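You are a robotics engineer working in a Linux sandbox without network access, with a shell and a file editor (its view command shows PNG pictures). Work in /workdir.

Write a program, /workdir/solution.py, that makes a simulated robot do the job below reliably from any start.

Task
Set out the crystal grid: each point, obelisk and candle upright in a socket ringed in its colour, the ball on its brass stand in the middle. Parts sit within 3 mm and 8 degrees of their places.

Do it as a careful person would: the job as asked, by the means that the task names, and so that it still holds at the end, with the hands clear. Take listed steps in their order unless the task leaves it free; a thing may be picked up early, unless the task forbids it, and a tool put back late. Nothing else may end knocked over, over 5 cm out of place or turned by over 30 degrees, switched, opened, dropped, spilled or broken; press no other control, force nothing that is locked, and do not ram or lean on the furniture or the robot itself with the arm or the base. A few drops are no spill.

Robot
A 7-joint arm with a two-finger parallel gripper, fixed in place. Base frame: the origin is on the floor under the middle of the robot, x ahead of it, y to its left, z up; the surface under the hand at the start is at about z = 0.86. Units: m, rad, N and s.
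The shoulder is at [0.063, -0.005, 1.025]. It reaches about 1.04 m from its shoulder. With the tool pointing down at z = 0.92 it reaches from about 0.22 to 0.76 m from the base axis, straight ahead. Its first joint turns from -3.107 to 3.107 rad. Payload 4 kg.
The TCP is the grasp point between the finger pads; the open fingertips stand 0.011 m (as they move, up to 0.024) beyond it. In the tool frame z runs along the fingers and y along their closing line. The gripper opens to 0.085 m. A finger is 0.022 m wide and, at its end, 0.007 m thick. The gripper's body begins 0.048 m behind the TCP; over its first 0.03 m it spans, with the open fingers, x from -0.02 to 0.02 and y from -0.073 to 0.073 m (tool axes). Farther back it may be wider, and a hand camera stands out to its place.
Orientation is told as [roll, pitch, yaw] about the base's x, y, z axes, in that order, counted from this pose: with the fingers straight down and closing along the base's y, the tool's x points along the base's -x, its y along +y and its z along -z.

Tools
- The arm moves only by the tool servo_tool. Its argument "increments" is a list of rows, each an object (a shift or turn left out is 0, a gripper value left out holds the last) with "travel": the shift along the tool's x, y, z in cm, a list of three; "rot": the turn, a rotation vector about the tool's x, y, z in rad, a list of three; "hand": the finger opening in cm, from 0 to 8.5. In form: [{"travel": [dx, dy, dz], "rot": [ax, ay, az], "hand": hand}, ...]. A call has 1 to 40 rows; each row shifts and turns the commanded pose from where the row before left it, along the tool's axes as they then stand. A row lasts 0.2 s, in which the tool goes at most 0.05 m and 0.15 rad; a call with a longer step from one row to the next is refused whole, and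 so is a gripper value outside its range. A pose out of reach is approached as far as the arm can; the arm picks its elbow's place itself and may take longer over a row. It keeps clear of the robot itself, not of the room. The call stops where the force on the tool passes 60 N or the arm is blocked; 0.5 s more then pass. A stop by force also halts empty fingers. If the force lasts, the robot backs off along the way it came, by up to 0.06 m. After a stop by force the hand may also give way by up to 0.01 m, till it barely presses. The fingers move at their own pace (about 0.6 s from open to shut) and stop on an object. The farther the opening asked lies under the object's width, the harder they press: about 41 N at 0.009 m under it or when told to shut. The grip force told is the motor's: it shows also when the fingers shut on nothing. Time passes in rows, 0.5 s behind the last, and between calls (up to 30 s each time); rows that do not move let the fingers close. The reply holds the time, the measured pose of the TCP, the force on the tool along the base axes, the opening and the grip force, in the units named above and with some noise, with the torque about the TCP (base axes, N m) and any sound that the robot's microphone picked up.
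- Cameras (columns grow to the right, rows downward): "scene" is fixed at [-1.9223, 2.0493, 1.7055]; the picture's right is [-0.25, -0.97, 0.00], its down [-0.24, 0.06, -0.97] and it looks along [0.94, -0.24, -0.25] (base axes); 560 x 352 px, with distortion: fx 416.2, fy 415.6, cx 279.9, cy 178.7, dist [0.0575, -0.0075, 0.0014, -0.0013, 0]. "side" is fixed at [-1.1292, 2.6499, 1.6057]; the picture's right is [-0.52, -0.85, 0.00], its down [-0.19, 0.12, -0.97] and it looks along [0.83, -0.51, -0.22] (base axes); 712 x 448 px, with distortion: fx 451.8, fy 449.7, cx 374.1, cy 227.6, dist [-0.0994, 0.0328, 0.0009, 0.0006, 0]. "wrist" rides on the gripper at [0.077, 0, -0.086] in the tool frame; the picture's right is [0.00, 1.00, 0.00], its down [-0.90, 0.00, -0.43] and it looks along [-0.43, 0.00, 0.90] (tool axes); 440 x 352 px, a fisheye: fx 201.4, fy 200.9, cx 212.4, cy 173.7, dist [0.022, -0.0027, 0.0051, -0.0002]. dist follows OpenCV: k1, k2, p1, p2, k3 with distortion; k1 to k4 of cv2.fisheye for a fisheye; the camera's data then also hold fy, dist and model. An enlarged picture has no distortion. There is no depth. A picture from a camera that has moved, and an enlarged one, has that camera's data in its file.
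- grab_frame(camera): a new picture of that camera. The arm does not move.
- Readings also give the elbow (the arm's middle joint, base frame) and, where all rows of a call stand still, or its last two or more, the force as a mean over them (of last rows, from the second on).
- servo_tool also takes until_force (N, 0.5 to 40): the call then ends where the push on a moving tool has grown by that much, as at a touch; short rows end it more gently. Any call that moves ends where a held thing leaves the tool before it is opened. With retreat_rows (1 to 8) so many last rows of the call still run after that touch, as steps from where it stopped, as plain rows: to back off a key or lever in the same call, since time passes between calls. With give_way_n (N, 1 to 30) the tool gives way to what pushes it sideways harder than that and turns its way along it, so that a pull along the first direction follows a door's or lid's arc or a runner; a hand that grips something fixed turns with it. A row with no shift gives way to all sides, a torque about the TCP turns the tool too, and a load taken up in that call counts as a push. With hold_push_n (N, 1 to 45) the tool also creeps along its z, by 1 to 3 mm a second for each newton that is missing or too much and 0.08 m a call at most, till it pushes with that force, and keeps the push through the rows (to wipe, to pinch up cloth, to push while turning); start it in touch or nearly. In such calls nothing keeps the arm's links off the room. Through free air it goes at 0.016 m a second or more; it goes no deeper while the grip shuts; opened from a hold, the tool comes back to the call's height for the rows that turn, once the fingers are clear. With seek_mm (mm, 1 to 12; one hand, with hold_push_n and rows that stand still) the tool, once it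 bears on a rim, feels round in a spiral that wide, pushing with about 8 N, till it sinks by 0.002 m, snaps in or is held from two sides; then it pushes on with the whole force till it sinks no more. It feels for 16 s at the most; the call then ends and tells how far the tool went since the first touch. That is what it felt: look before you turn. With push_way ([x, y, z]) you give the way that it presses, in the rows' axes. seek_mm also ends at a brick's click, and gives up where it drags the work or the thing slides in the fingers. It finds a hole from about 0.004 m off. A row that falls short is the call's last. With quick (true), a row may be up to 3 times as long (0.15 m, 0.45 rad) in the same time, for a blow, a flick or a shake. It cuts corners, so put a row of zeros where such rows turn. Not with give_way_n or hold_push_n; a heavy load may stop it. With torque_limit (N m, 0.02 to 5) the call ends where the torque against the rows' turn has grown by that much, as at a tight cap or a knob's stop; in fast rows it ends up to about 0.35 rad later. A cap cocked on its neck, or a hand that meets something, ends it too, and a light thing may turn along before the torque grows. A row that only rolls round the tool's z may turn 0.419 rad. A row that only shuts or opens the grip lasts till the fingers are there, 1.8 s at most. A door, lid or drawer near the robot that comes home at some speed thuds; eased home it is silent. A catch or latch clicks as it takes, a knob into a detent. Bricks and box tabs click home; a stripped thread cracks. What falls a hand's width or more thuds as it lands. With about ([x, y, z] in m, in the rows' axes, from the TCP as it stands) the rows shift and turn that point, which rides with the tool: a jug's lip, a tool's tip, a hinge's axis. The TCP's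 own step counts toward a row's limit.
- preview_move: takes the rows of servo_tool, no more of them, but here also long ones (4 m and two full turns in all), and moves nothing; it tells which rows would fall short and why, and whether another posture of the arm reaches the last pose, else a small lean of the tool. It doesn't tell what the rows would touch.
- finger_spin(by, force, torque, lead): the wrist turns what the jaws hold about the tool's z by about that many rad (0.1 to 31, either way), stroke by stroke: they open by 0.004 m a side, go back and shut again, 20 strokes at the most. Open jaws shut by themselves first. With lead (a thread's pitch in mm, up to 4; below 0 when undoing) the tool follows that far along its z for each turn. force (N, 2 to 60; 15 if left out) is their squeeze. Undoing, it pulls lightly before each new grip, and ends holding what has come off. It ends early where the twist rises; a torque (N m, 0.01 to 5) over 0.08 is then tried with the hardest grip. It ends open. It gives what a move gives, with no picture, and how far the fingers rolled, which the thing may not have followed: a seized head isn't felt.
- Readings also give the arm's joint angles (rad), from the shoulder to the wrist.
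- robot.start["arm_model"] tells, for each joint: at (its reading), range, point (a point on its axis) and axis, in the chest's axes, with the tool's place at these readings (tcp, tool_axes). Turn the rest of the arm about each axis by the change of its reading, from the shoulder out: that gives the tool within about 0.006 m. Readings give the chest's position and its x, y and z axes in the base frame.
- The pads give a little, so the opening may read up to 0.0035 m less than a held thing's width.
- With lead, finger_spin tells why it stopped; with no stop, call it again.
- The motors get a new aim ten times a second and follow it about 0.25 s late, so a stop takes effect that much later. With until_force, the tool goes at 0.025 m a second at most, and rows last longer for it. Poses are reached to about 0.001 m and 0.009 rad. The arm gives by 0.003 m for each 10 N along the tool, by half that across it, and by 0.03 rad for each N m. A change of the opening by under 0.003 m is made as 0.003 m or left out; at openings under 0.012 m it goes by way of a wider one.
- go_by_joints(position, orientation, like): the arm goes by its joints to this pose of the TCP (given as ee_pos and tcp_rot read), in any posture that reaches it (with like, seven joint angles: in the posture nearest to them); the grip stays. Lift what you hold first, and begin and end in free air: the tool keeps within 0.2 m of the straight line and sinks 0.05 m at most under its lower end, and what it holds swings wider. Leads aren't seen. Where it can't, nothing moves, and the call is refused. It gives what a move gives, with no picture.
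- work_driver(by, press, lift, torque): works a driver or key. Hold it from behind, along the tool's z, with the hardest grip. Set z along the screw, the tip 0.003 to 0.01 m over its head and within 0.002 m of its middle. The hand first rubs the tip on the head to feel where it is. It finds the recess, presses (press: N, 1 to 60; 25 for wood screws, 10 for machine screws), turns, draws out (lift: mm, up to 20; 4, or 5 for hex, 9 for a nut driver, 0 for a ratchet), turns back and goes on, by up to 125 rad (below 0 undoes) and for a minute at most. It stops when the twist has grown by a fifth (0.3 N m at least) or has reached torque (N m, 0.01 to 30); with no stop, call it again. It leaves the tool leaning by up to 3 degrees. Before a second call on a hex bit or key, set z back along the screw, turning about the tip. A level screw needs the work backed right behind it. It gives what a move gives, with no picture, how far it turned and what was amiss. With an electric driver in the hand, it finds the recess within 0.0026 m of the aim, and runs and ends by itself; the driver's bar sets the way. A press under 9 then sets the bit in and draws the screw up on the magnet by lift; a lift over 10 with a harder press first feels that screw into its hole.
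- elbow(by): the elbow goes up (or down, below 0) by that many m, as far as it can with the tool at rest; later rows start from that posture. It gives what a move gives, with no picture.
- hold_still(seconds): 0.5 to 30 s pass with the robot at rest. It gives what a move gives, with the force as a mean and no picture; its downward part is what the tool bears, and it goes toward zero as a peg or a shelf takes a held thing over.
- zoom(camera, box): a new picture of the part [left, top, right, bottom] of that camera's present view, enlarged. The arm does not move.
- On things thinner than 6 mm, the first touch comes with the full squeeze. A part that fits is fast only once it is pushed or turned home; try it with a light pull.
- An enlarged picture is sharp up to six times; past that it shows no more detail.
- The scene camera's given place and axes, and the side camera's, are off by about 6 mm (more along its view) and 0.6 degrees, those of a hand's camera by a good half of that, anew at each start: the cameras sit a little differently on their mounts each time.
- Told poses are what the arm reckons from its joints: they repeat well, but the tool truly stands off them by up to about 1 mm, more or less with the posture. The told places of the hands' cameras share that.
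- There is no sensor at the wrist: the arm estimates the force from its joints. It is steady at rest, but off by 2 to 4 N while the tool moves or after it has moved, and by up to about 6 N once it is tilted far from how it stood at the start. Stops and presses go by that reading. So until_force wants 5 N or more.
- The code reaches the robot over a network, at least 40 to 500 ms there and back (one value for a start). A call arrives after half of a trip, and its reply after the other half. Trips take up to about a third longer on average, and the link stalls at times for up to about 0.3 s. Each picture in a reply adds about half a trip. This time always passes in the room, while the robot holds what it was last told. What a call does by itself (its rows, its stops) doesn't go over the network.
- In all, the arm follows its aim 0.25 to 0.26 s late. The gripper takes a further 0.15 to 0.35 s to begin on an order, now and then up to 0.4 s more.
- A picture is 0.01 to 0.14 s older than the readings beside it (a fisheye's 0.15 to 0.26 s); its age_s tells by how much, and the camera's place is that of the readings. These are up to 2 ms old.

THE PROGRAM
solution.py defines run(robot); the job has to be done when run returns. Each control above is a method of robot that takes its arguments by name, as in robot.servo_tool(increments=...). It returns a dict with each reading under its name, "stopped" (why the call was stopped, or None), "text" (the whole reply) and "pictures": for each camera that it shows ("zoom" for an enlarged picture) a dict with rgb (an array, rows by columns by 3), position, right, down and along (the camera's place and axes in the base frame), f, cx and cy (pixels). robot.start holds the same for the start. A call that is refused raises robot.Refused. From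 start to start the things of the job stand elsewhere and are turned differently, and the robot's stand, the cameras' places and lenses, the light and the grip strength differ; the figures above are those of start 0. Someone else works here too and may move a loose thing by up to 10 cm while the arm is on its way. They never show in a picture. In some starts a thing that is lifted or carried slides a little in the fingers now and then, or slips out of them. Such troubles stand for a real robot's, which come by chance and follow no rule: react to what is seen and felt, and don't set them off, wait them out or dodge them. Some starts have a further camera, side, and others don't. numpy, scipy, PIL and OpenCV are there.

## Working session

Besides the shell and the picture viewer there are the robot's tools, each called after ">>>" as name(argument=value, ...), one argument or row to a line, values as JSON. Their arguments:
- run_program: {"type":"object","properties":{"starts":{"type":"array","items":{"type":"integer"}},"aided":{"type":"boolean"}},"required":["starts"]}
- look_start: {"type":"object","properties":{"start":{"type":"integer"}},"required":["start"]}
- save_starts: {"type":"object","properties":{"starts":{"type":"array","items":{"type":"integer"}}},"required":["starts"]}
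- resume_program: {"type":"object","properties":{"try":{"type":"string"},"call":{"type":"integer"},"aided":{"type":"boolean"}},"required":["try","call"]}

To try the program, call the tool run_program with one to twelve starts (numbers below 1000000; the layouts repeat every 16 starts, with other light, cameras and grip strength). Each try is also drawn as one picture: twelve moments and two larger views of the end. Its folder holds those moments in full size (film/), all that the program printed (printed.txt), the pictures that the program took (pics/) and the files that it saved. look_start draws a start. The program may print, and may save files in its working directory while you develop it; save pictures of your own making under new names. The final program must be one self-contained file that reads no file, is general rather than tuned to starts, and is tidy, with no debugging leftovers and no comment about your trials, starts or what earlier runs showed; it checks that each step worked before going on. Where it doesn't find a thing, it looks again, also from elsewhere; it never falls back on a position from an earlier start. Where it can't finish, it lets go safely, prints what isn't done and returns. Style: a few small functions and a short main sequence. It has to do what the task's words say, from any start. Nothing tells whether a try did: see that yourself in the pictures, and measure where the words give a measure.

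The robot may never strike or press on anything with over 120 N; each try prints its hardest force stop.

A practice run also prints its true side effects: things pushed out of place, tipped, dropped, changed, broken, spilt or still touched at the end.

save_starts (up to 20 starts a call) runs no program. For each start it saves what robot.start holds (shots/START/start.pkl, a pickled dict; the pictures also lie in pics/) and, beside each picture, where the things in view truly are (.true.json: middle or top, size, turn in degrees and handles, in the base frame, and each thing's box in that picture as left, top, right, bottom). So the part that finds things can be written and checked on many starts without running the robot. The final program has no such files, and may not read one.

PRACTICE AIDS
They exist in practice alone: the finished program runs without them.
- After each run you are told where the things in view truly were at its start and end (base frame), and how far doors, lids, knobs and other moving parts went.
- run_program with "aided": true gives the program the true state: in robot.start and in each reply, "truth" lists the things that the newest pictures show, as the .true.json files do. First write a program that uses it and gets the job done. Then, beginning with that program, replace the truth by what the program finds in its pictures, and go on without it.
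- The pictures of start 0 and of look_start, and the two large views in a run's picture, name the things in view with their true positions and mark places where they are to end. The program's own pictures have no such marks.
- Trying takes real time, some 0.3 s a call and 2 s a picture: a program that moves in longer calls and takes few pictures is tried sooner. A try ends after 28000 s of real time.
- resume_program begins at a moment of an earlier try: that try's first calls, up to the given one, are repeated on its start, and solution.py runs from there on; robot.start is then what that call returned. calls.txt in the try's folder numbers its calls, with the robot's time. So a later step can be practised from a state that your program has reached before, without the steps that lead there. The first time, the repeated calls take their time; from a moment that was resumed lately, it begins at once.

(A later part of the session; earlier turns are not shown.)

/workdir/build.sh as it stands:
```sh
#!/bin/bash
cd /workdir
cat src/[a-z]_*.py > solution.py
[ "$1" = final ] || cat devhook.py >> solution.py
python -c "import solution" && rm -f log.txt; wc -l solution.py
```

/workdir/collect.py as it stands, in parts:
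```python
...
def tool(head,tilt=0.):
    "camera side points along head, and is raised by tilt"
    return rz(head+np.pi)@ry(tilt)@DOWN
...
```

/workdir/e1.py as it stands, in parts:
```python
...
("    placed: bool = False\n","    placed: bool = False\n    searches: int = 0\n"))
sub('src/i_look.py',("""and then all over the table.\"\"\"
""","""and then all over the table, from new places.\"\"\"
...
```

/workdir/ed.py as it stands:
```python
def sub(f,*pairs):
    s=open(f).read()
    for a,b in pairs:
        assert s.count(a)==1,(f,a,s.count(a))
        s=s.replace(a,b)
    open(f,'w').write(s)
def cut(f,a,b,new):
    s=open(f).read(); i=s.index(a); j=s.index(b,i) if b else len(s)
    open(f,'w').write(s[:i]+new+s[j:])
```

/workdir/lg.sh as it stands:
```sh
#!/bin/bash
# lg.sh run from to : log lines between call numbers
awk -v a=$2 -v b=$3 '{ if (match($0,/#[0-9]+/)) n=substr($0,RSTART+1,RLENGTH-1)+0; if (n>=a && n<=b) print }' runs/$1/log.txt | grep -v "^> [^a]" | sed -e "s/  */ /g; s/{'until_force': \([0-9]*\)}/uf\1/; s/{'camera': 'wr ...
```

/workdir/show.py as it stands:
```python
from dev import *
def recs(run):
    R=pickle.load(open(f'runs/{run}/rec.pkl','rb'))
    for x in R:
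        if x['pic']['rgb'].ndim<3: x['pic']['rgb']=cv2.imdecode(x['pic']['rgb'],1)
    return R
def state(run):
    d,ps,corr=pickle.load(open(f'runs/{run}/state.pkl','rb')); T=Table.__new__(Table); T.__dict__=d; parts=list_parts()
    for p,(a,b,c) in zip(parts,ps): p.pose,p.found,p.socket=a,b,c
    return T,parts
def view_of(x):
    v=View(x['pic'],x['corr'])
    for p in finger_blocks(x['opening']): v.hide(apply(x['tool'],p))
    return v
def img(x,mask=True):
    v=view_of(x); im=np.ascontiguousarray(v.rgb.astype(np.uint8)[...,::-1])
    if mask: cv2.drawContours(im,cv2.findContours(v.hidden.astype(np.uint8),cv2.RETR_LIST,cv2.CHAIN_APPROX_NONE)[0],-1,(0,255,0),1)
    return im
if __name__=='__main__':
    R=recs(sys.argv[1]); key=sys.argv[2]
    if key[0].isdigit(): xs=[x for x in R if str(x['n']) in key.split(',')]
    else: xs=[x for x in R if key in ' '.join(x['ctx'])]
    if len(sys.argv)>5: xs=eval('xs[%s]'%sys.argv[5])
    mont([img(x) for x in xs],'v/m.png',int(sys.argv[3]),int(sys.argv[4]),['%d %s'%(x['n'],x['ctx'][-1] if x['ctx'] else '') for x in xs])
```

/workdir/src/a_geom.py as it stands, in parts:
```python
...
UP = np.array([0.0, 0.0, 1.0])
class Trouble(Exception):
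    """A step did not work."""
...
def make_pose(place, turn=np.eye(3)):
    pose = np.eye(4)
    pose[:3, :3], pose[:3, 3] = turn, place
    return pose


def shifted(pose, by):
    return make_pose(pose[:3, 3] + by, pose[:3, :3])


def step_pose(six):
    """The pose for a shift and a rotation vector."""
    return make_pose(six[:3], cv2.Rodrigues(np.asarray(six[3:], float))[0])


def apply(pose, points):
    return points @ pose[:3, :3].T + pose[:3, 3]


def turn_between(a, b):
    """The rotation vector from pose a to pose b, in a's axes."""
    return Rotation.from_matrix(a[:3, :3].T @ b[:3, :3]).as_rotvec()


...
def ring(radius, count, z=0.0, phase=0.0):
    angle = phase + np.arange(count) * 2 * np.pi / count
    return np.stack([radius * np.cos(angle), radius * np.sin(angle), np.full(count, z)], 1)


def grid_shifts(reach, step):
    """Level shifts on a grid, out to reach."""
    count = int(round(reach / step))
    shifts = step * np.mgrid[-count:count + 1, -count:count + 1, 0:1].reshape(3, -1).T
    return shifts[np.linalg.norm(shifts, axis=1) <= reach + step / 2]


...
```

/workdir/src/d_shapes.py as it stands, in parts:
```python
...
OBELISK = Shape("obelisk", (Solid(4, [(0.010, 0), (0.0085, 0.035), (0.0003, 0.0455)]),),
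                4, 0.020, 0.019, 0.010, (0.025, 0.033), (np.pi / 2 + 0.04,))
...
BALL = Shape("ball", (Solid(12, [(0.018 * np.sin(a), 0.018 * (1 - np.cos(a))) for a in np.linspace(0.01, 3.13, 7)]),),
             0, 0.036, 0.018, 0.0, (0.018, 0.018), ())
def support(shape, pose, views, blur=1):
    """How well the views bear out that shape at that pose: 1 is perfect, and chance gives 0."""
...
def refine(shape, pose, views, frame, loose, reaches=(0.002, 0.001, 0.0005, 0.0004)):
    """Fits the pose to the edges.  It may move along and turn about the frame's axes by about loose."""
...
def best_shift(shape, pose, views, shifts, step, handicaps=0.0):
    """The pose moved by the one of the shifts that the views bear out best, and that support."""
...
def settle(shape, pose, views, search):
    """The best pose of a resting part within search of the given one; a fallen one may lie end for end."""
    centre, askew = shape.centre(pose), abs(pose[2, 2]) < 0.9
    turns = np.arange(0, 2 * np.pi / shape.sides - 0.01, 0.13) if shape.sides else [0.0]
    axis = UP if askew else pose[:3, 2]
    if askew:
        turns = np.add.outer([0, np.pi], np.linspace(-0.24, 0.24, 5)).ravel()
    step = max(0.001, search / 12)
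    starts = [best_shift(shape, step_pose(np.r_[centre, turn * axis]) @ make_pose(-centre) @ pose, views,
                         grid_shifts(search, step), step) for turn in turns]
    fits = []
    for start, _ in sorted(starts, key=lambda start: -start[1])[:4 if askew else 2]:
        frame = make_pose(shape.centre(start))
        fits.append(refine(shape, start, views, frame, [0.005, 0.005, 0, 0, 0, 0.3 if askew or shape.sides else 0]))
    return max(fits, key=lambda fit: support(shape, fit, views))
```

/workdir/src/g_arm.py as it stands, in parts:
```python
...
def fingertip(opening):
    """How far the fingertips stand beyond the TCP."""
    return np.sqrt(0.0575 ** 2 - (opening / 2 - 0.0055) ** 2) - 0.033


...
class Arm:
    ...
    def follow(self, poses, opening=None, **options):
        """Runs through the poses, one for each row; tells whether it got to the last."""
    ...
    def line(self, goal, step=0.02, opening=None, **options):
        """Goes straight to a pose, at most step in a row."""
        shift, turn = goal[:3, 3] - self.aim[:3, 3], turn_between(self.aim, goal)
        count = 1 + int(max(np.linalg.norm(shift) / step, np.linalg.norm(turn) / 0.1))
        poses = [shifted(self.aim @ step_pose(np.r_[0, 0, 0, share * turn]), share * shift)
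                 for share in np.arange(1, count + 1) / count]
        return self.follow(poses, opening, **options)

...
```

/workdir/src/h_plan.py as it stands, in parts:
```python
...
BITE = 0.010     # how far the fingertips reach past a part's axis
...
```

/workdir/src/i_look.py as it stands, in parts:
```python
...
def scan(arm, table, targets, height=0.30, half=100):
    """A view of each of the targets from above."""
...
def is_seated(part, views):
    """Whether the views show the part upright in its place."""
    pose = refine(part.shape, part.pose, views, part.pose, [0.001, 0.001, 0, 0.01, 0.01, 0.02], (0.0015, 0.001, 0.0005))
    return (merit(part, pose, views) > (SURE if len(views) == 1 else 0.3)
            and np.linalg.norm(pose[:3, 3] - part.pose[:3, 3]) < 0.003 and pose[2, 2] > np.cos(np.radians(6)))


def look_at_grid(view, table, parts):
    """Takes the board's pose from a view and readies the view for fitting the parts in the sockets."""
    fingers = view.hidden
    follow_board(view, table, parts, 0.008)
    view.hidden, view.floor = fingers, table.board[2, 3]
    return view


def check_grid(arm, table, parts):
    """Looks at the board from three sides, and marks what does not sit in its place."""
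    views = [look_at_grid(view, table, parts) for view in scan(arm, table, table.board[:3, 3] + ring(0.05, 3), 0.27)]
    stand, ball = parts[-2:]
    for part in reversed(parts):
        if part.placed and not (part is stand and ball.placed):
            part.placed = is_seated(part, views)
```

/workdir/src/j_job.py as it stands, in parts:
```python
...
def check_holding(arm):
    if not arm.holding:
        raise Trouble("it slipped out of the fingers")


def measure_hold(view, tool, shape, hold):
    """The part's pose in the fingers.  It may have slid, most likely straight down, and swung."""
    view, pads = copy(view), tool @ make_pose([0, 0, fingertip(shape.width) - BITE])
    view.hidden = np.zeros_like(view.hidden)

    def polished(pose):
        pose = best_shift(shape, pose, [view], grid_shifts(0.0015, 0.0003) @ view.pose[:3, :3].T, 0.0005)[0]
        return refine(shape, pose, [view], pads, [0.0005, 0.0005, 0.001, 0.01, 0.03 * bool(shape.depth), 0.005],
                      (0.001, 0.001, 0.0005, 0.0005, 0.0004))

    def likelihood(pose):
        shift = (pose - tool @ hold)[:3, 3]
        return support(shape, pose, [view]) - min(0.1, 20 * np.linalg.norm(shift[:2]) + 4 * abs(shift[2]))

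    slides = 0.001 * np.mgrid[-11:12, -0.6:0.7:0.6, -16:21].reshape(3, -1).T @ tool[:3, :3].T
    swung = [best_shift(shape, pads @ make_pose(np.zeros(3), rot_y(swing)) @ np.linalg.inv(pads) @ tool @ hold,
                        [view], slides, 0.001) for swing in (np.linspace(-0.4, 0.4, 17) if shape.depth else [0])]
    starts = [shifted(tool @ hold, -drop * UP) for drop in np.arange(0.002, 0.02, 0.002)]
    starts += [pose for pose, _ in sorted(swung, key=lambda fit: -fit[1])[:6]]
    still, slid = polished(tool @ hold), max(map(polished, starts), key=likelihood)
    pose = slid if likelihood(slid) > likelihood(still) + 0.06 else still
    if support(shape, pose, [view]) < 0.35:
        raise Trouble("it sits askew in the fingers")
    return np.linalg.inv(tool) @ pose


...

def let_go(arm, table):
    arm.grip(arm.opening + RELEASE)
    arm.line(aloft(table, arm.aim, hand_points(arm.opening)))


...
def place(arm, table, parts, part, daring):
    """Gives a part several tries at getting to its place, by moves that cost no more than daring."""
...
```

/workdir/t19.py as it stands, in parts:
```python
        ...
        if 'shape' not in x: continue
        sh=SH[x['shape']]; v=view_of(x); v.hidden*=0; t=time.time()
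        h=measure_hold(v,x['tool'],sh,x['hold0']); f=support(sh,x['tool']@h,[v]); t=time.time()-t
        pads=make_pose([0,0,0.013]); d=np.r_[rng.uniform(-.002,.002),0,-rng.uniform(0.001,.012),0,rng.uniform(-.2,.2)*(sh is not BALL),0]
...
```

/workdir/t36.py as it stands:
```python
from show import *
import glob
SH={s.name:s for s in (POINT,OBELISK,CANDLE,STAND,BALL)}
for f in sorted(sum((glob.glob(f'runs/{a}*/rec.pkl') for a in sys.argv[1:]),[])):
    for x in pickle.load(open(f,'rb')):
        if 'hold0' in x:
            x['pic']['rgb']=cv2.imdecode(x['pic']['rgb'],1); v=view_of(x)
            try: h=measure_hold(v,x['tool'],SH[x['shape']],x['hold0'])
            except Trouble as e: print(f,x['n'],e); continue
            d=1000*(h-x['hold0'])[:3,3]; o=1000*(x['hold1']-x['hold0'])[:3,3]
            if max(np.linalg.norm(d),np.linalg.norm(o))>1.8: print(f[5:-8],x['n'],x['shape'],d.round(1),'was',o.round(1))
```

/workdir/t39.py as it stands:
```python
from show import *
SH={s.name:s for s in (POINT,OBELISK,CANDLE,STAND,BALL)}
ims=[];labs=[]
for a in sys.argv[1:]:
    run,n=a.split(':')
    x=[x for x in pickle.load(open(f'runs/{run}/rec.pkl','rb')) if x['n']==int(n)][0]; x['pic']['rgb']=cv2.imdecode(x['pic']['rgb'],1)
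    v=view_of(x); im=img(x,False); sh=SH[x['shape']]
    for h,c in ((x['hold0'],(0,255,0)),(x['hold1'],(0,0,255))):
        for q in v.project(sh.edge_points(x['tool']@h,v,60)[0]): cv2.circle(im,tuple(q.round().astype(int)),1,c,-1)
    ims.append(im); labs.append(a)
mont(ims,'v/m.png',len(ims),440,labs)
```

View /workdir/v/m.png

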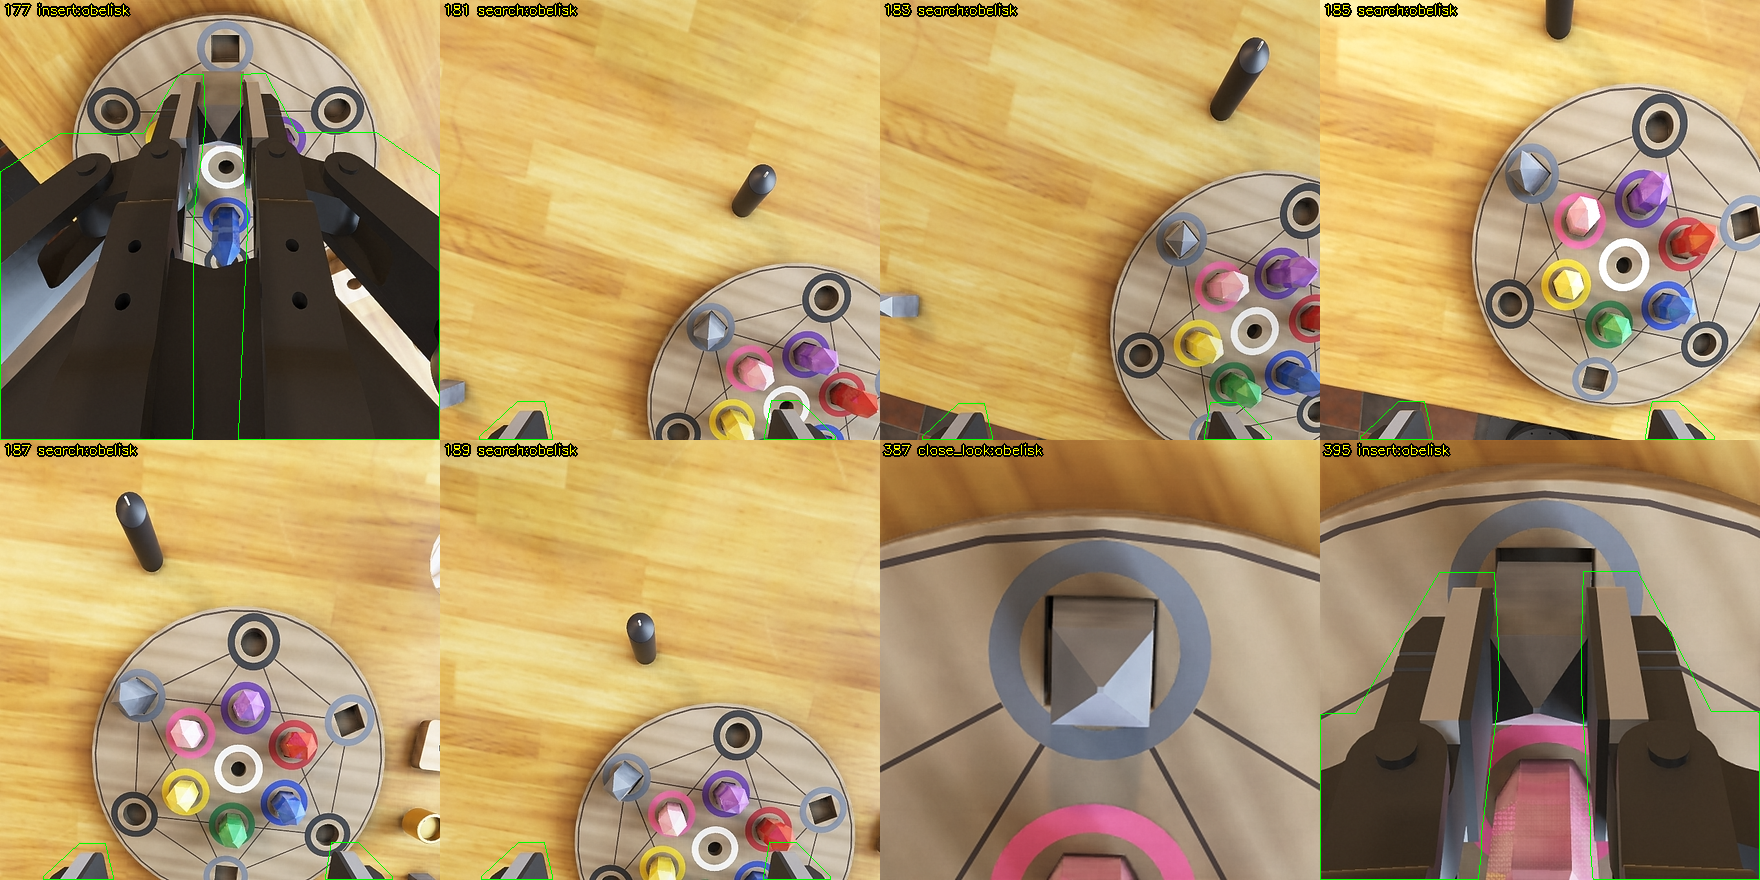

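```bash
cd /workdir && python t39.py 022_start103:343 022_start43:347 022_start43:140 022_start26:322; ./lg.sh 022_start26 313 326 140
```

```text
 #313 t532 servo n5 5.0 p [ 569.4 82.9 1000.3] err [-0.52 -0.06 -0.22] F [ 1.2 1.3 -0.7] open 50.5 g 0.1 q1 -0.03 
 #314 zoom box [174, 116, 246, 188]}
< close_look 0.1s obelisk merit 0.82 
< choose_move 0.1s cost 5.39 w 20 tilt -10/-10 q[ 0.15 0.7 0. 1.3 -0.02 1.32 -0.08] goalq[ 0.15 0.69 0. 1.31 -0.02 1.31 -0.09] goalz 1.0
 #315 t533 servo n3 3.8 p [556. 80.7 989. ] err [-0.2 0.31 0.82] F [0.3 2.6 1.4] open 38.4 g 0.1 q1 -0.04 
 #316 t537 servo n4 uf10 p [555.8 80.1 912.3] err [-0.4 -0.29 0.41] F [ 1.3 -0.1 0.3] open 38.4 g 0.1 q1 -0.04 
 #317 t538 servo n1 0 p [555.9 80.2 912.2] err [-0.3 -0.19 0.31] F [ 0.9 0.5 -0.1] open 18.9 g 20.9 q1 -0.04 
< pick_up 0.0s 
 #318 t540 servo n5 p [ 555.6 80.5 1007.5] err [-0.6 0.11 0.66] F [ 0.3 0. -0.3] open 18.9 g 20.8 q1 -0.03 
 #319 t541 servo n3 p [ 553.3 82.1 1007.1] err [-0.71 0.12 0.34] F [ 1. -0.9 -1.3] open 18.9 g 21.0 q1 -0.03 
 #320 zoom box [111, 0, 311, 200]}
 board d[ 1.1 -1.15 -0.78] yaw -0.20 fit 0.87
 #321 t544 servo n4 uf10 p [554.3 81.7 933.7] err [-0.78 0.51 0.28] F [ 1.3 0.7 -1.2] open 18.9 g 21.0 q1 -0.04 
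 #322 zoom box [151, 143, 263, 255]}
< measure_hold 0.3s obelisk dfoot [-0.1 1.03 0.13] drot [ 0.23 0.03 -0.07] fit 0.39 0.39
 board d[ 1.2 -0.09 1.88] yaw 0.03 fit 0.93
 #323 t546 servo n1 uf13 p [555.8 82.5 929.1] err [-0.56 0.25 -0.31] F [1.2 0.6 0. ] open 18.9 g 20.3 q1 -0.04 
 #324 t546 servo n1 uf13 p [556.9 82.6 926.6] err [-0.07 0.54 0.19] F [-0.7 -1.4 0.2] open 18.9 g 21.2 q1 -0.04 
 #325 t549 servo n14 uf13 p [555.6 82.6 920.7] err [-0.88 0.88 14.29] F [1.3 0.4 0.4] open 18.3 g 20.9 q1 -0.04 row 11: FORCE
 #326 t552 servo n10 uf13 p [555.8 82.1 911.9] err [-0.68 0.38 5.49] F [-3.5 -1.3 10.4] open 18.3 g 20.7 q1 -0.03 
< lower_into 0.0s obelisk True foot [-0.69 -0.29 -1.5 ]
```

View /workdir/v/m.png

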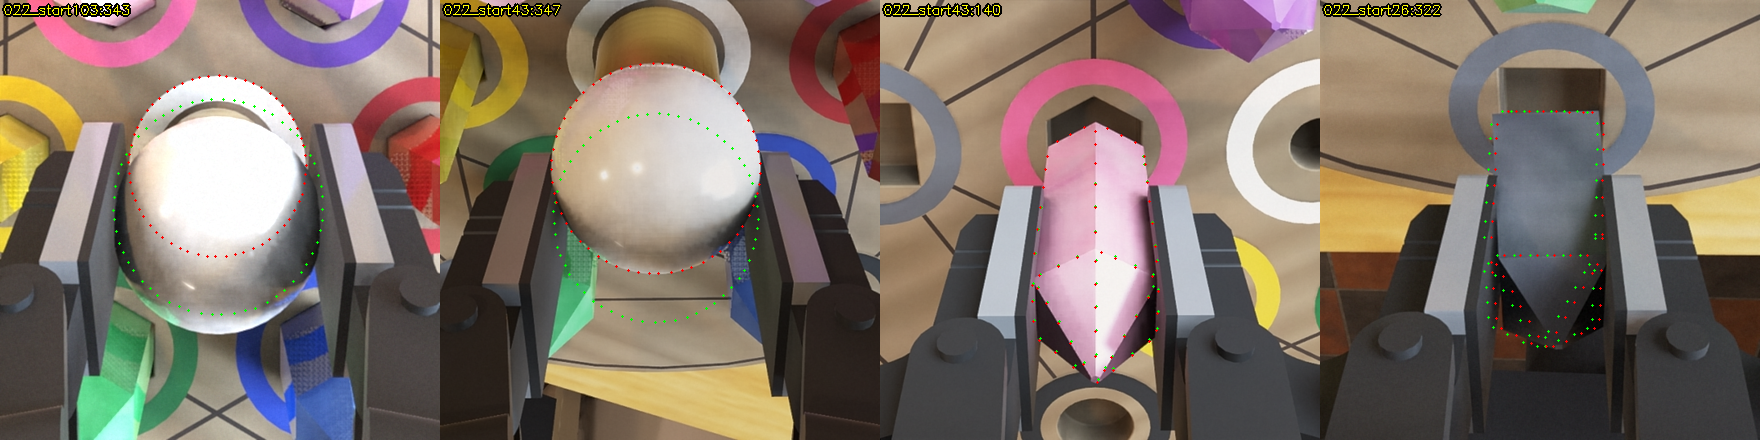

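```bash
cd /workdir && python - <<'E'
from ed import *
cut('src/j_job.py',"def measure_hold(","def let_go(",'''def slid_poses(view, tool, shape, hold, pads):
    """Rough fits of a part that has slid and swung in the fingers, as far as they would still hold it."""
    slack = fingertip(shape.width) - apply(hold, shape.hold[1] * UP)[2]
    slides = np.mgrid[-0.016:max(slack, 0):0.001, -0.0006:0.0007:0.0006, -0.011:0.0115:0.001]
    slides = slides[::-1].reshape(3, -1).T @ tool[:3, :3].T
    if shape is BALL:
        fits = [best_shift(shape, tool @ hold, [view], band, 0.001) for band in np.array_split(slides, 8)]
    else:
        fits = [best_shift(shape, turned(tool @ hold, pads, [0, swing, 0]), [view], slides, 0.001)
                for swing in np.linspace(-0.4, 0.4, 17)]
    return ([pose for pose, _ in sorted(fits, key=lambda fit: -fit[1])[:6]]
            + [shifted(tool @ hold, -drop * UP) for drop in np.arange(0.002, slack, 0.002)])


def measure_hold(view, tool, shape, hold):
    """The part's pose in the fingers.  It may have slid, and the tapering obelisk may lean against one pad."""
    view, pads = copy(view), tool @ make_pose([0, 0, fingertip(shape.width) - BITE])
    view.hidden = np.zeros_like(view.hidden)

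    def polished(pose):
        pose = best_shift(shape, pose, [view], grid_shifts(0.0015, 0.0003) @ view.pose[:3, :3].T, 0.0005)[0]
        return refine(shape, pose, [view], pads, [0.0005, 0.0005, 0.001, 0.01, 0.03 * bool(shape.depth), 0.005],
                      (0.001, 0.001, 0.0005, 0.0005, 0.0004))

    def likelihood(pose):
        shift = (pose - tool @ hold)[:3, 3]
        return support(shape, pose, [view]) - min(0.1, 20 * np.linalg.norm(shift[:2]) + 4 * abs(shift[2]))

    leans = (0, -0.04, 0.04) if shape is OBELISK else (0,)
    still = max((polished(turned(tool @ hold, pads, [lean, 0, 0])) for lean in leans), key=likelihood)
    slid = max(map(polished, slid_poses(view, tool, shape, hold, pads)), key=likelihood)
    pose = slid if likelihood(slid) > likelihood(still) + 0.06 else still
    if support(shape, pose, [view]) < 0.35:
        raise Trouble("it sits askew in the fingers")
    return np.linalg.inv(tool) @ pose


def lower_into(arm, shape, hold, goal):
    """Lowers the part till it bears, feels for the socket if it meets the rim, and tells whether it is home."""
    seat, lag = goal @ np.linalg.inv(hold), np.zeros(3)
    for height in (0.006, 0.003):
        arm.line(shifted(seat, (shape.depth + height) * UP - lag), until_force=13)
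        lag = ((arm.pose - arm.aim) @ hold)[:3, 3] * [1, 1, 0]
    for way in ("push", "push", "seek") if shape.depth else ("push", "push"):
        check_holding(arm)
        if way == "seek":
            arm.follow([arm.aim] * 2, hold_push_n=12, seek_mm=3, push_way=list(-UP @ arm.aim[:3, :3]))
        elif arm.line(shifted(seat, -0.018 * UP - lag), 0.0015, until_force=12 if shape.depth else 7):
            return False
        if arm.holding and arm.pose[2, 3] < seat[2, 3] + 0.003:
            return True
    return False


''')
sub('src/a_geom.py',('''def apply(pose''','''def turned(pose, frame, turn):
    """The pose turned about a frame's origin by a rotation vector in that frame's axes."""
    return frame @ step_pose(np.r_[0, 0, 0, turn]) @ np.linalg.inv(frame) @ pose


def apply(pose'''))
sub('src/d_shapes.py',('''    starts = [best_shift(shape, step_pose(np.r_[centre, turn * axis]) @ make_pose(-centre) @ pose, views,
                         grid_shifts(search, step), step) for turn in turns]''','''    starts = [best_shift(shape, turned(pose, make_pose(centre), turn * axis), views, grid_shifts(search, step), step)
              for turn in turns]'''))
sub('t36.py',("if max(np.linalg.norm(d),np.linalg.norm(o))>1.8: print(f[5:-8],x['n'],x['shape'],d.round(1),'was',o.round(1))",
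"v.hidden*=0\n            if max(np.linalg.norm(d),np.linalg.norm(o))>2.2 or np.linalg.norm(d-o)>.6: print(f[5:-8],x['n'],x['shape'],d.round(1),'was',o.round(1),np.degrees(turn_between(np.linalg.inv(h),np.linalg.inv(x['hold0']))).round(1),'%.2f was %.2f'%tuple(support(SH[x['shape']],x['tool']@k,[v]) for k in (h,x['hold1'])))"))
E
(python t36.py 022 > v/a.txt & python t36.py 021 020_start3 > v/b.txt; wait); cat v/a.txt v/b.txt
```

```text
022_start103 343 ball [-2.6 -0.2 -1.5] was [-6.7 -0.2 20.6] [-0. -0.  0.] 0.77 was 0.69
022_start26 199 obelisk [ 0.3  0.7 -1. ] was [ 0.2  1.5 -1. ] [ 1.8 -0.2 -0. ] 0.77 was 0.78
022_start26 322 obelisk [-0.   0.2 -0.2] was [-0.1  1.   0.1] [ 3.4  0.1 -0.1] 0.66 was 0.39
022_start43 147 point [-1.1  0.6 11.8] was [-1.1  0.6 11.8] [-0.6 -1.3  0. ] 0.73 was 0.73
022_start43 347 ball [ 9.3 -0.   1.3] was [ 9.3 -0.   1.3] [-0. -0.  0.] 0.80 was 0.80
020_start31 228 candle [-0.7 -0.   3.4] was [-0.7 -0.   3.4] [0.3 0.9 0. ] 0.70 was 0.70
020_start31 297 ball [ -4.9   0.4 -12. ] was [-7.5  0.2 -8.3] [-0. -0.  0.] 0.74 was 0.51
021_start34 278 stand [0.1 0.5 2.4] was [0.1 0.5 2.4] [0.  1.8 0. ] 0.83 was 0.83
021_start37 211 obelisk [-0.1  0.2 -0.5] was [-0.  -0.6 -0.7] [-1.4  0.2  0.1] 0.72 was 0.71
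021_start42 395 obelisk [-4.7  0.3 10.9] was [-4.7  0.3 10.9] [-0.5  0.8  0. ] 0.78 was 0.78
```

```bash
cd /workdir && python - <<'E'
from ed import *
cut('src/i_look.py',"def check_grid(",None,'''def check_grid(arm, table, parts):
    """Looks at the board from three sides, and closer where in doubt, and marks what does not sit in its place."""
    def looks(targets, height, half):
        return [look_at_grid(view, table, parts) for view in scan(arm, table, targets, height, half)]

    views = looks(table.board[:3, 3] + ring(0.05, 3), 0.27, 100)
    stand, ball = parts[-2:]
    for part in reversed(parts):
        if part.placed and not (part is stand and ball.placed):
            part.placed = is_seated(part, views) or is_seated(part, looks([part.centre], 0.19, 56))
''')
E
./build.sh
```

```text
1632 solution.py
```

>>> run_program(
  starts=[46,47,48,49,50,51,52,53],
)

```text
start 46: the program ran to its end; ended at 608 s after 334 calls; force stops 0; side effects: none; picture: runs/023_start46/film.png
truly, at the start (base frame, m): amethyst point middle [0.51, 0.514, 0.89], turned 5.0 degrees; rose quartz point middle [0.546, 0.037, 0.89], turned -173.0 degrees; citrine point middle [0.466, 0.546, 0.89], turned -43.0 degrees; aventurine point middle [0.595, -0.011, 0.89], turned -21.0 degrees; sodalite point middle [0.454, 0.478, 0.89], turned 34.0 degrees; jasper point middle [0.589, -0.126, 0.89], turned 5.0 degrees; agate obelisk middle [0.483, -0.167, 0.883], turned -166.0 degrees; spell candle middle [0.453, 0.431, 0.891], turned -50.0 degrees; agate obelisk middle [0.409, 0.4, 0.883], turned 17.0 degrees; spell candle middle [0.763, 0.172, 0.891], turned 166.0 degrees; agate obelisk middle [0.623, 0.571, 0.883], turned -65.0 degrees; spell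 candle middle [0.456, 0.028, 0.891], turned -34.0 degrees; ball stand middle [0.552, -0.07, 0.876], turned -6.0 degrees; crystal ball middle [0.641, -0.121, 0.878], turned 10.0 degrees; grid board middle [0.548, 0.242, 0.87], turned -82.0 degrees
truly, at the end (base frame, m): amethyst point middle [0.599, 0.249, 0.9], turned -52.0 degrees; rose quartz point middle [0.568, 0.29, 0.9], turned 128.0 degrees; citrine point middle [0.516, 0.283, 0.9], turned -52.0 degrees; aventurine point middle [0.496, 0.235, 0.9], turned 8.0 degrees; sodalite point middle [0.528, 0.194, 0.9], turned -52.0 degrees; jasper point middle [0.579, 0.201, 0.9], turned 8.0 degrees; agate obelisk middle [0.612, 0.16, 0.893], turned 38.0 degrees; spell candle middle [0.651, 0.256, 0.901], turned -87.0 degrees; agate obelisk middle [0.587, 0.339, 0.893], turned 68.0 degrees; spell candle middle [0.484, 0.325, 0.901], turned -111.0 degrees; agate obelisk middle [0.444, 0.229, 0.893], turned -82.0 degrees; spell candle middle [0.508, 0.146, 0.901], turned 22.0 degrees; ball stand middle [0.548, 0.242, 0.887], turned -63.0 degrees; crystal ball middle [0.548, 0.242, 0.918], turned 92.0 degrees; grid board middle [0.548, 0.242, 0.87], turned -82.0 degrees; stand block middle [0.612, 0.064, 0.867], turned -82.0 degrees
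truly, parts that move: cauldron handle turns from 0 (shut) to 207 (open) degrees: -0 at the start, -0 to -0 on the way, -0 at the end
stand: the grip missed it
The crystal grid is set out.

start 47: the program ran to its end; ended at 967 s after 454 calls; force stops 0; side effects: none; picture: runs/023_start47/film.png
truly, at the start (base frame, m): amethyst point middle [0.538, 0.219, 0.89], turned 180.0 degrees; rose quartz point middle [0.731, -0.206, 0.89], turned -158.0 degrees; citrine point middle [0.668, 0.285, 0.89], turned 96.0 degrees; aventurine point middle [0.546, -0.131, 0.89], turned 29.0 degrees; sodalite point middle [0.676, 0.36, 0.89], turned -71.0 degrees; jasper point middle [0.674, -0.238, 0.89], turned 49.0 degrees; agate obelisk middle [0.503, -0.19, 0.883], turned -110.0 degrees; spell candle middle [0.575, 0.386, 0.891], turned 159.0 degrees; agate obelisk middle [0.713, 0.259, 0.883], turned 172.0 degrees; spell candle middle [0.598, -0.36, 0.891], turned -7.0 degrees; agate obelisk middle [0.673, 0.216, 0.883], turned -44.0 degrees; spell candle middle [0.52, -0.241, 0.891], turned -128.0 degrees; ball stand middle [0.569, -0.266, 0.876], turned 72.0 degrees; crystal ball middle [0.654, -0.318, 0.878], turned -117.0 degrees; grid board middle [0.65, 0.047, 0.87], turned -92.0 degrees
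truly, at the end (base frame, m): amethyst point middle [0.7, 0.043, 0.9], turned 176.0 degrees; rose quartz point middle [0.676, 0.09, 0.9], turned 177.0 degrees; citrine point middle [0.624, 0.092, 0.9], turned 116.0 degrees; aventurine point middle [0.595, 0.049, 0.9], turned 57.0 degrees; sodalite point middle [0.619, 0.003, 0.9], turned 117.0 degrees; jasper point middle [0.671, -0.001, 0.9], turned -124.0 degrees; agate obelisk middle [0.694, -0.047, 0.893], turned -63.0 degrees; spell candle middle [0.59, -0.041, 0.901], turned 175.0 degrees; agate obelisk middle [0.544, 0.052, 0.893], turned 176.0 degrees; spell candle middle [0.751, 0.04, 0.901], turned 34.0 degrees; agate obelisk middle [0.705, 0.133, 0.893], turned 147.0 degrees; spell candle middle [0.601, 0.139, 0.901], turned -131.0 degrees; ball stand middle [0.647, 0.046, 0.887], turned 128.0 degrees; crystal ball middle [0.647, 0.046, 0.918], turned -62.0 degrees; grid board middle [0.647, 0.046, 0.87], turned -93.0 degrees; stand block middle [0.683, -0.139, 0.867], turned -92.0 degrees
truly, parts that move: cauldron handle turns from 0 (shut) to 207 (open) degrees: -0 at the start, -0 to -0 on the way, -0 at the end
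sodalite point: stopped in row 5: the held thing left the tool; the commanded pose is now the measured one
sodalite point: stopped in row 6: the held thing left the tool; the commanded pose is now the measured one
jasper point: stopped in row 4: the held thing left the tool; the commanded pose is now the measured one
jasper point: the grip missed it
jasper point: there is no safe way to take it
obelisk: stopped in row 5: the held thing left the tool; the commanded pose is now the measured one
obelisk: it is not where it was
The crystal grid is set out.

start 48: the program ran to its end; ended at 885 s after 462 calls; force stops 0; side effects: none; picture: runs/023_start48/film.png
truly, at the start (base frame, m): amethyst point middle [0.365, 0.488, 0.89], turned -30.0 degrees; rose quartz point middle [0.462, 0.078, 0.89], turned 34.0 degrees; citrine point middle [0.315, 0.393, 0.89], turned -89.0 degrees; aventurine point middle [0.563, 0.069, 0.89], turned 96.0 degrees; sodalite point middle [0.335, 0.526, 0.89], turned 66.0 degrees; jasper point middle [0.416, 0.046, 0.89], turned 62.0 degrees; agate obelisk middle [0.689, -0.023, 0.883], turned -155.0 degrees; spell candle middle [0.192, 0.422, 0.891], turned 50.0 degrees; agate obelisk middle [0.526, 0.414, 0.883], turned -141.0 degrees; spell candle middle [0.555, 0.286, 0.891], turned -49.0 degrees; agate obelisk middle [0.129, 0.374, 0.883], turned 49.0 degrees; spell candle middle [0.597, 0.009, 0.891], turned 58.0 degrees; ball stand middle [0.633, 0.065, 0.876], turned -59.0 degrees; crystal ball middle [0.545, -0.115, 0.878], turned 126.0 degrees; grid board middle [0.387, 0.236, 0.87], turned -48.0 degrees; stand block middle [0.541, 0.126, 0.867], turned -48.0 degrees
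truly, at the end (base frame, m): amethyst point middle [0.425, 0.271, 0.9], turned -138.0 degrees; rose quartz point middle [0.376, 0.287, 0.9], turned 42.0 degrees; citrine point middle [0.338, 0.252, 0.9], turned -18.0 degrees; aventurine point middle [0.349, 0.202, 0.9], turned -138.0 degrees; sodalite point middle [0.398, 0.185, 0.9], turned -18.0 degrees; jasper point middle [0.437, 0.22, 0.9], turned 162.0 degrees; agate obelisk middle [0.486, 0.204, 0.893], turned 72.0 degrees; spell candle middle [0.409, 0.135, 0.901], turned 47.0 degrees; agate obelisk middle [0.365, 0.338, 0.893], turned -77.0 degrees; spell candle middle [0.464, 0.307, 0.901], turned 13.0 degrees; agate obelisk middle [0.31, 0.167, 0.893], turned 42.0 degrees; spell candle middle [0.288, 0.268, 0.901], turned 41.0 degrees; ball stand middle [0.387, 0.236, 0.887], turned -2.0 degrees; crystal ball middle [0.387, 0.236, 0.918], turned 154.0 degrees; grid board middle [0.387, 0.236, 0.87], turned -48.0 degrees; black salt jar lid middle [0.642, 0.238, 0.942], turned -59.0 degrees
truly, parts that move: cauldron handle turns from 0 (shut) to 207 (open) degrees: -0 at the start, -0 to -0 on the way, -0 at the end
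citrine point: stopped in row 7: the held thing left the tool; the commanded pose is now the measured one
citrine point: it is not where it was
citrine point: stopped in row 6: the held thing left the tool; the commanded pose is now the measured one
obelisk: stopped in row 9: the held thing left the tool; the commanded pose is now the measured one
obelisk: the arm fell short
obelisk: the arm fell short
obelisk: the arm fell short
obelisk: the arm fell short
obelisk: the arm fell short
obelisk: the arm fell short
obelisk: the arm fell short
obelisk: the arm fell short
obelisk: the arm fell short
obelisk: the arm fell short
The crystal grid is set out.

start 49: the program ran to its end; ended at 587 s after 322 calls; force stops 0; side effects: none; picture: runs/023_start49/film.png
truly, at the start (base frame, m): amethyst point middle [0.77, 0.164, 0.89], turned 3.0 degrees; rose quartz point middle [0.627, -0.283, 0.89], turned -101.0 degrees; citrine point middle [0.587, 0.222, 0.89], turned -180.0 degrees; aventurine point middle [0.555, -0.301, 0.89], turned -108.0 degrees; sodalite point middle [0.472, 0.279, 0.89], turned 28.0 degrees; jasper point middle [0.566, -0.371, 0.89], turned 41.0 degrees; agate obelisk middle [0.666, -0.13, 0.883], turned -106.0 degrees; spell candle middle [0.477, 0.37, 0.891], turned 37.0 degrees; agate obelisk middle [0.535, 0.216, 0.883], turned -127.0 degrees; spell candle middle [0.523, -0.164, 0.891], turned -120.0 degrees; agate obelisk middle [0.699, 0.209, 0.883], turned 151.0 degrees; spell candle middle [0.474, -0.184, 0.891], turned -73.0 degrees; ball stand middle [0.789, -0.018, 0.876], turned 58.0 degrees; crystal ball middle [0.49, -0.311, 0.878], turned -178.0 degrees; grid board middle [0.563, 0.043, 0.87],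 turned -89.0 degrees
truly, at the end (base frame, m): amethyst point middle [0.615, 0.043, 0.9], turned 62.0 degrees; rose quartz point middle [0.587, 0.087, 0.9], turned -118.0 degrees; citrine point middle [0.535, 0.085, 0.9], turned -118.0 degrees; aventurine point middle [0.511, 0.04, 0.9], turned 1.0 degrees; sodalite point middle [0.538, -0.005, 0.9], turned -58.0 degrees; jasper point middle [0.591, -0.003, 0.9], turned 2.0 degrees; agate obelisk middle [0.611, 0.134, 0.893], turned -28.0 degrees; spell candle middle [0.514, -0.051, 0.901], turned 38.0 degrees; agate obelisk middle [0.459, 0.037, 0.893], turned -178.0 degrees; spell candle middle [0.508, 0.13, 0.901], turned -118.0 degrees; agate obelisk middle [0.619, -0.047, 0.893], turned 32.0 degrees; spell candle middle [0.666, 0.046, 0.901], turned -57.0 degrees; crystal ball middle [0.563, 0.041, 0.918], turned -84.0 degrees; grid board middle [0.563, 0.041, 0.87], turned -88.0 degrees; stand block middle [0.608, -0.141, 0.867], turned -89.0 degrees; black salt jar lid middle [0.757, -0.123, 0.942], turned -100.0 degrees
truly, parts that move: cauldron handle turns from 0 (shut) to 207 (open) degrees: -0 at the start, -0 to -0 on the way, -0 at the end
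citrine point: it slipped out of the fingers
The crystal grid is set out.

start 50: the program ran to its end; ended at 623 s after 305 calls; force stops 0; side effects: none; picture: runs/023_start50/film.png
truly, at the start (base frame, m): amethyst point middle [0.362, 0.63, 0.89], turned -136.0 degrees; rose quartz point middle [0.495, 0.091, 0.89], turned 158.0 degrees; citrine point middle [0.456, 0.484, 0.89], turned -133.0 degrees; aventurine point middle [0.456, -0.033, 0.89], turned -33.0 degrees; sodalite point middle [0.551, 0.52, 0.89], turned -21.0 degrees; jasper point middle [0.563, 0.047, 0.89], turned -83.0 degrees; agate obelisk middle [0.532, -0.061, 0.883], turned 79.0 degrees; spell candle middle [0.506, 0.459, 0.891], turned 56.0 degrees; agate obelisk middle [0.555, 0.461, 0.883], turned 82.0 degrees; spell candle middle [0.572, -0.133, 0.891], turned -173.0 degrees; agate obelisk middle [0.626, 0.625, 0.883], turned 50.0 degrees; spell candle middle [0.466, -0.088, 0.891], turned -126.0 degrees; ball stand middle [0.622, -0.032, 0.876], turned -54.0 degrees; crystal ball middle [0.441, 0.074, 0.878], turned 59.0 degrees; cork ring middle [0.519, 0.02, 0.864], turned -82.0 degrees; stand block middle [0.588, 0.1, 0.867], turned -82.0 degrees
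truly, at the end (base frame, m): amethyst point middle [0.574, 0.285, 0.9], turned -172.0 degrees; rose quartz point middle [0.542, 0.326, 0.9], turned 68.0 degrees; citrine point middle [0.491, 0.319, 0.9], turned 128.0 degrees; aventurine point middle [0.471, 0.271, 0.9], turned 68.0 degrees; sodalite point middle [0.503, 0.23, 0.9], turned 8.0 degrees; jasper point middle [0.555, 0.237, 0.9], turned -112.0 degrees; agate obelisk middle [0.42, 0.263, 0.893], turned 98.0 degrees; spell candle middle [0.483, 0.182, 0.901], turned 63.0 degrees; agate obelisk middle [0.562, 0.375, 0.893], turned 158.0 degrees; spell candle middle [0.458, 0.36, 0.901], turned -164.0 degrees; agate obelisk middle [0.586, 0.196, 0.893], turned 128.0 degrees; spell candle middle [0.625, 0.293, 0.901], turned -103.0 degrees; ball stand middle [0.523, 0.278, 0.887], turned -16.0 degrees; crystal ball middle [0.523, 0.278, 0.918], turned 112.0 degrees; grid board middle [0.523, 0.278, 0.87], turned -82.0 degrees; stand block middle [0.588, 0.1, 0.867], turned -82.0 degrees
truly, parts that move: cauldron handle turns from 0 (shut) to 207 (open) degrees: -0 at the start, -0 to -0 on the way, -0 at the end
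The crystal grid is set out.

start 51: the program ran to its end; ended at 707 s after 381 calls; force stops 0; side effects: none; picture: runs/023_start51/film.png
truly, at the start (base frame, m): amethyst point middle [0.529, 0.31, 0.89], turned 158.0 degrees; rose quartz point middle [0.411, -0.353, 0.89], turned -92.0 degrees; citrine point middle [0.55, 0.182, 0.89], turned -169.0 degrees; aventurine point middle [0.46, -0.345, 0.89], turned -15.0 degrees; sodalite point middle [0.636, 0.186, 0.89], turned -71.0 degrees; jasper point middle [0.608, -0.319, 0.89], turned -76.0 degrees; agate obelisk middle [0.515, -0.22, 0.883], turned 4.0 degrees; spell candle middle [0.6, 0.146, 0.891], turned -143.0 degrees; agate obelisk middle [0.593, 0.225, 0.883], turned 23.0 degrees; spell candle middle [0.504, -0.173, 0.891], turned -102.0 degrees; agate obelisk middle [0.743, 0.044, 0.883], turned 137.0 degrees; spell candle middle [0.562, -0.262, 0.891], turned 176.0 degrees; ball stand middle [0.658, -0.227, 0.876], turned 158.0 degrees; crystal ball middle [0.429, -0.284, 0.878], turned -111.0 degrees; cork ring middle [0.498, -0.262, 0.864], turned -95.0 degrees; stand block middle [0.583, -0.199, 0.867], turned -95.0 degrees
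truly, at the end (base frame, m): amethyst point middle [0.612, -0.016, 0.9], turned 175.0 degrees; rose quartz point middle [0.59, 0.032, 0.9], turned -65.0 degrees; citrine point middle [0.537, 0.036, 0.9], turned -125.0 degrees; aventurine point middle [0.508, -0.007, 0.9], turned 55.0 degrees; sodalite point middle [0.53, -0.054, 0.9], turned -65.0 degrees; jasper point middle [0.581, -0.058, 0.9], turned -5.0 degrees; agate obelisk middle [0.619, 0.074, 0.893], turned 55.0 degrees; spell candle middle [0.516, 0.083, 0.901], turned 152.0 degrees; agate obelisk middle [0.456, -0.002, 0.893], turned 85.0 degrees; spell candle middle [0.663, -0.02, 0.901], turned -68.0 degrees; agate obelisk middle [0.604, -0.106, 0.893], turned -155.0 degrees; spell candle middle [0.5, -0.096, 0.901], turned -70.0 degrees; crystal ball middle [0.559, -0.011, 0.918], turned -101.0 degrees; grid board middle [0.56, -0.011, 0.87], turned -95.0 degrees; stand block middle [0.583, -0.199, 0.867], turned -95.0 degrees; black salt jar lid middle [0.734, -0.197, 0.942], turned -106.0 degrees
truly, parts that move: cauldron handle turns from 0 (shut) to 207 (open) degrees: -0 at the start, -0 to -0 on the way, -0 at the end
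sodalite point: stopped in row 5: the held thing left the tool; the commanded pose is now the measured one
obelisk: stopped in row 12: the held thing left the tool; the commanded pose is now the measured one
The crystal grid is set out.

start 52: the program ran to its end; ended at 526 s after 303 calls; force stops 0; side effects: none; picture: runs/023_start52/film.png
truly, at the start (base frame, m): amethyst point middle [0.494, 0.382, 0.89], turned 180.0 degrees; rose quartz point middle [0.667, -0.221, 0.89], turned -16.0 degrees; citrine point middle [0.55, 0.382, 0.89], turned 175.0 degrees; aventurine point middle [0.599, -0.232, 0.89], turned -96.0 degrees; sodalite point middle [0.533, 0.455, 0.89], turned -125.0 degrees; jasper point middle [0.556, -0.037, 0.89], turned 47.0 degrees; agate obelisk middle [0.498, -0.041, 0.883], turned -6.0 degrees; spell candle middle [0.597, 0.431, 0.891], turned -178.0 degrees; agate obelisk middle [0.741, 0.31, 0.883], turned 54.0 degrees; spell candle middle [0.798, 0.082, 0.891], turned 112.0 degrees; agate obelisk middle [0.647, 0.385, 0.883], turned 128.0 degrees; spell candle middle [0.492, -0.14, 0.891], turned 17.0 degrees; ball stand middle [0.56, -0.118, 0.876], turned 170.0 degrees; crystal ball middle [0.647, -0.124, 0.878], turned -149.0 degrees; grid board middle [0.576, 0.161, 0.87], turned -85.0 degrees; stand block middle [0.633, -0.02, 0.867], turned -85.0 degrees
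truly, at the end (base frame, m): amethyst point middle [0.628, 0.166, 0.9], turned -174.0 degrees; rose quartz point middle [0.598, 0.208, 0.9], turned -54.0 degrees; citrine point middle [0.546, 0.204, 0.9], turned -175.0 degrees; aventurine point middle [0.524, 0.156, 0.9], turned -54.0 degrees; sodalite point middle [0.555, 0.114, 0.9], turned -174.0 degrees; jasper point middle [0.607, 0.119, 0.9], turned 65.0 degrees; agate obelisk middle [0.473, 0.151, 0.893], turned 5.0 degrees; spell candle middle [0.516, 0.246, 0.901], turned 112.0 degrees; agate obelisk middle [0.62, 0.256, 0.893], turned 66.0 degrees; spell candle middle [0.532, 0.066, 0.901], turned -152.0 degrees; agate obelisk middle [0.636, 0.076, 0.893], turned 36.0 degrees; spell candle middle [0.68, 0.171, 0.901], turned 37.0 degrees; crystal ball middle [0.577, 0.161, 0.918], turned -85.0 degrees; grid board middle [0.576, 0.161, 0.87], turned -85.0 degrees; stand block middle [0.633, -0.02, 0.867], turned -85.0 degrees; cork ring middle [0.56, -0.097, 0.864], turned -85.0 degrees
truly, parts that move: cauldron handle turns from 0 (shut) to 207 (open) degrees: -0 at the start, -0 to -0 on the way, -0 at the end
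The crystal grid is set out.

start 53: the program ran to its end; ended at 578 s after 317 calls; force stops 0; side effects: none; picture: runs/023_start53/film.png
truly, at the start (base frame, m): amethyst point middle [0.639, 0.385, 0.89], turned -13.0 degrees; rose quartz point middle [0.682, -0.054, 0.89], turned 15.0 degrees; citrine point middle [0.61, 0.436, 0.89], turned 99.0 degrees; aventurine point middle [0.523, 0.001, 0.89], turned -135.0 degrees; sodalite point middle [0.663, 0.432, 0.89], turned -113.0 degrees; jasper point middle [0.501, -0.066, 0.89], turned 115.0 degrees; agate obelisk middle [0.591, -0.112, 0.883], turned 103.0 degrees; spell candle middle [0.535, 0.587, 0.891], turned -155.0 degrees; agate obelisk middle [0.513, 0.406, 0.883], turned -112.0 degrees; spell candle middle [0.608, -0.158, 0.891], turned -180.0 degrees; agate obelisk middle [0.569, 0.474, 0.883], turned 77.0 degrees; spell candle middle [0.608, -0.215, 0.891], turned 7.0 degrees; ball stand middle [0.584, 0.014, 0.876], turned -160.0 degrees; crystal ball middle [0.671, -0.212, 0.878], turned -134.0 degrees; grid board middle [0.618, 0.205, 0.87], turned -89.0 degrees; stand block middle [0.66, 0.02, 0.867], turned -89.0 degrees
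truly, at the end (base frame, m): amethyst point middle [0.67, 0.206, 0.9], turned -60.0 degrees; rose quartz point middle [0.644, 0.251, 0.9], turned -119.0 degrees; citrine point middle [0.591, 0.25, 0.9], turned 121.0 degrees; aventurine point middle [0.566, 0.204, 0.9], turned -120.0 degrees; sodalite point middle [0.593, 0.16, 0.9], turned -59.0 degrees; jasper point middle [0.644, 0.16, 0.9], turned 121.0 degrees; agate obelisk middle [0.515, 0.204, 0.893], turned -179.0 degrees; spell candle middle [0.565, 0.294, 0.901], turned 115.0 degrees; agate obelisk middle [0.672, 0.115, 0.893], turned 121.0 degrees; spell candle middle [0.568, 0.114, 0.901], turned -90.0 degrees; agate obelisk middle [0.669, 0.295, 0.893], turned 61.0 degrees; spell candle middle [0.723, 0.206, 0.901], turned 22.0 degrees; ball stand middle [0.618, 0.204, 0.887], turned -159.0 degrees; crystal ball middle [0.618, 0.204, 0.918], turned -103.0 degrees; grid board middle [0.618, 0.205, 0.87], turned -89.0 degrees; stand block middle [0.66, 0.02, 0.867], turned -89.0 degrees
truly, parts that move: cauldron handle turns from 0 (shut) to 207 (open) degrees: -0 at the start, -0 to -0 on the way, -0 at the end
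aventurine point: stopped in row 6: the held thing left the tool; the commanded pose is now the measured one
The crystal grid is set out.
```

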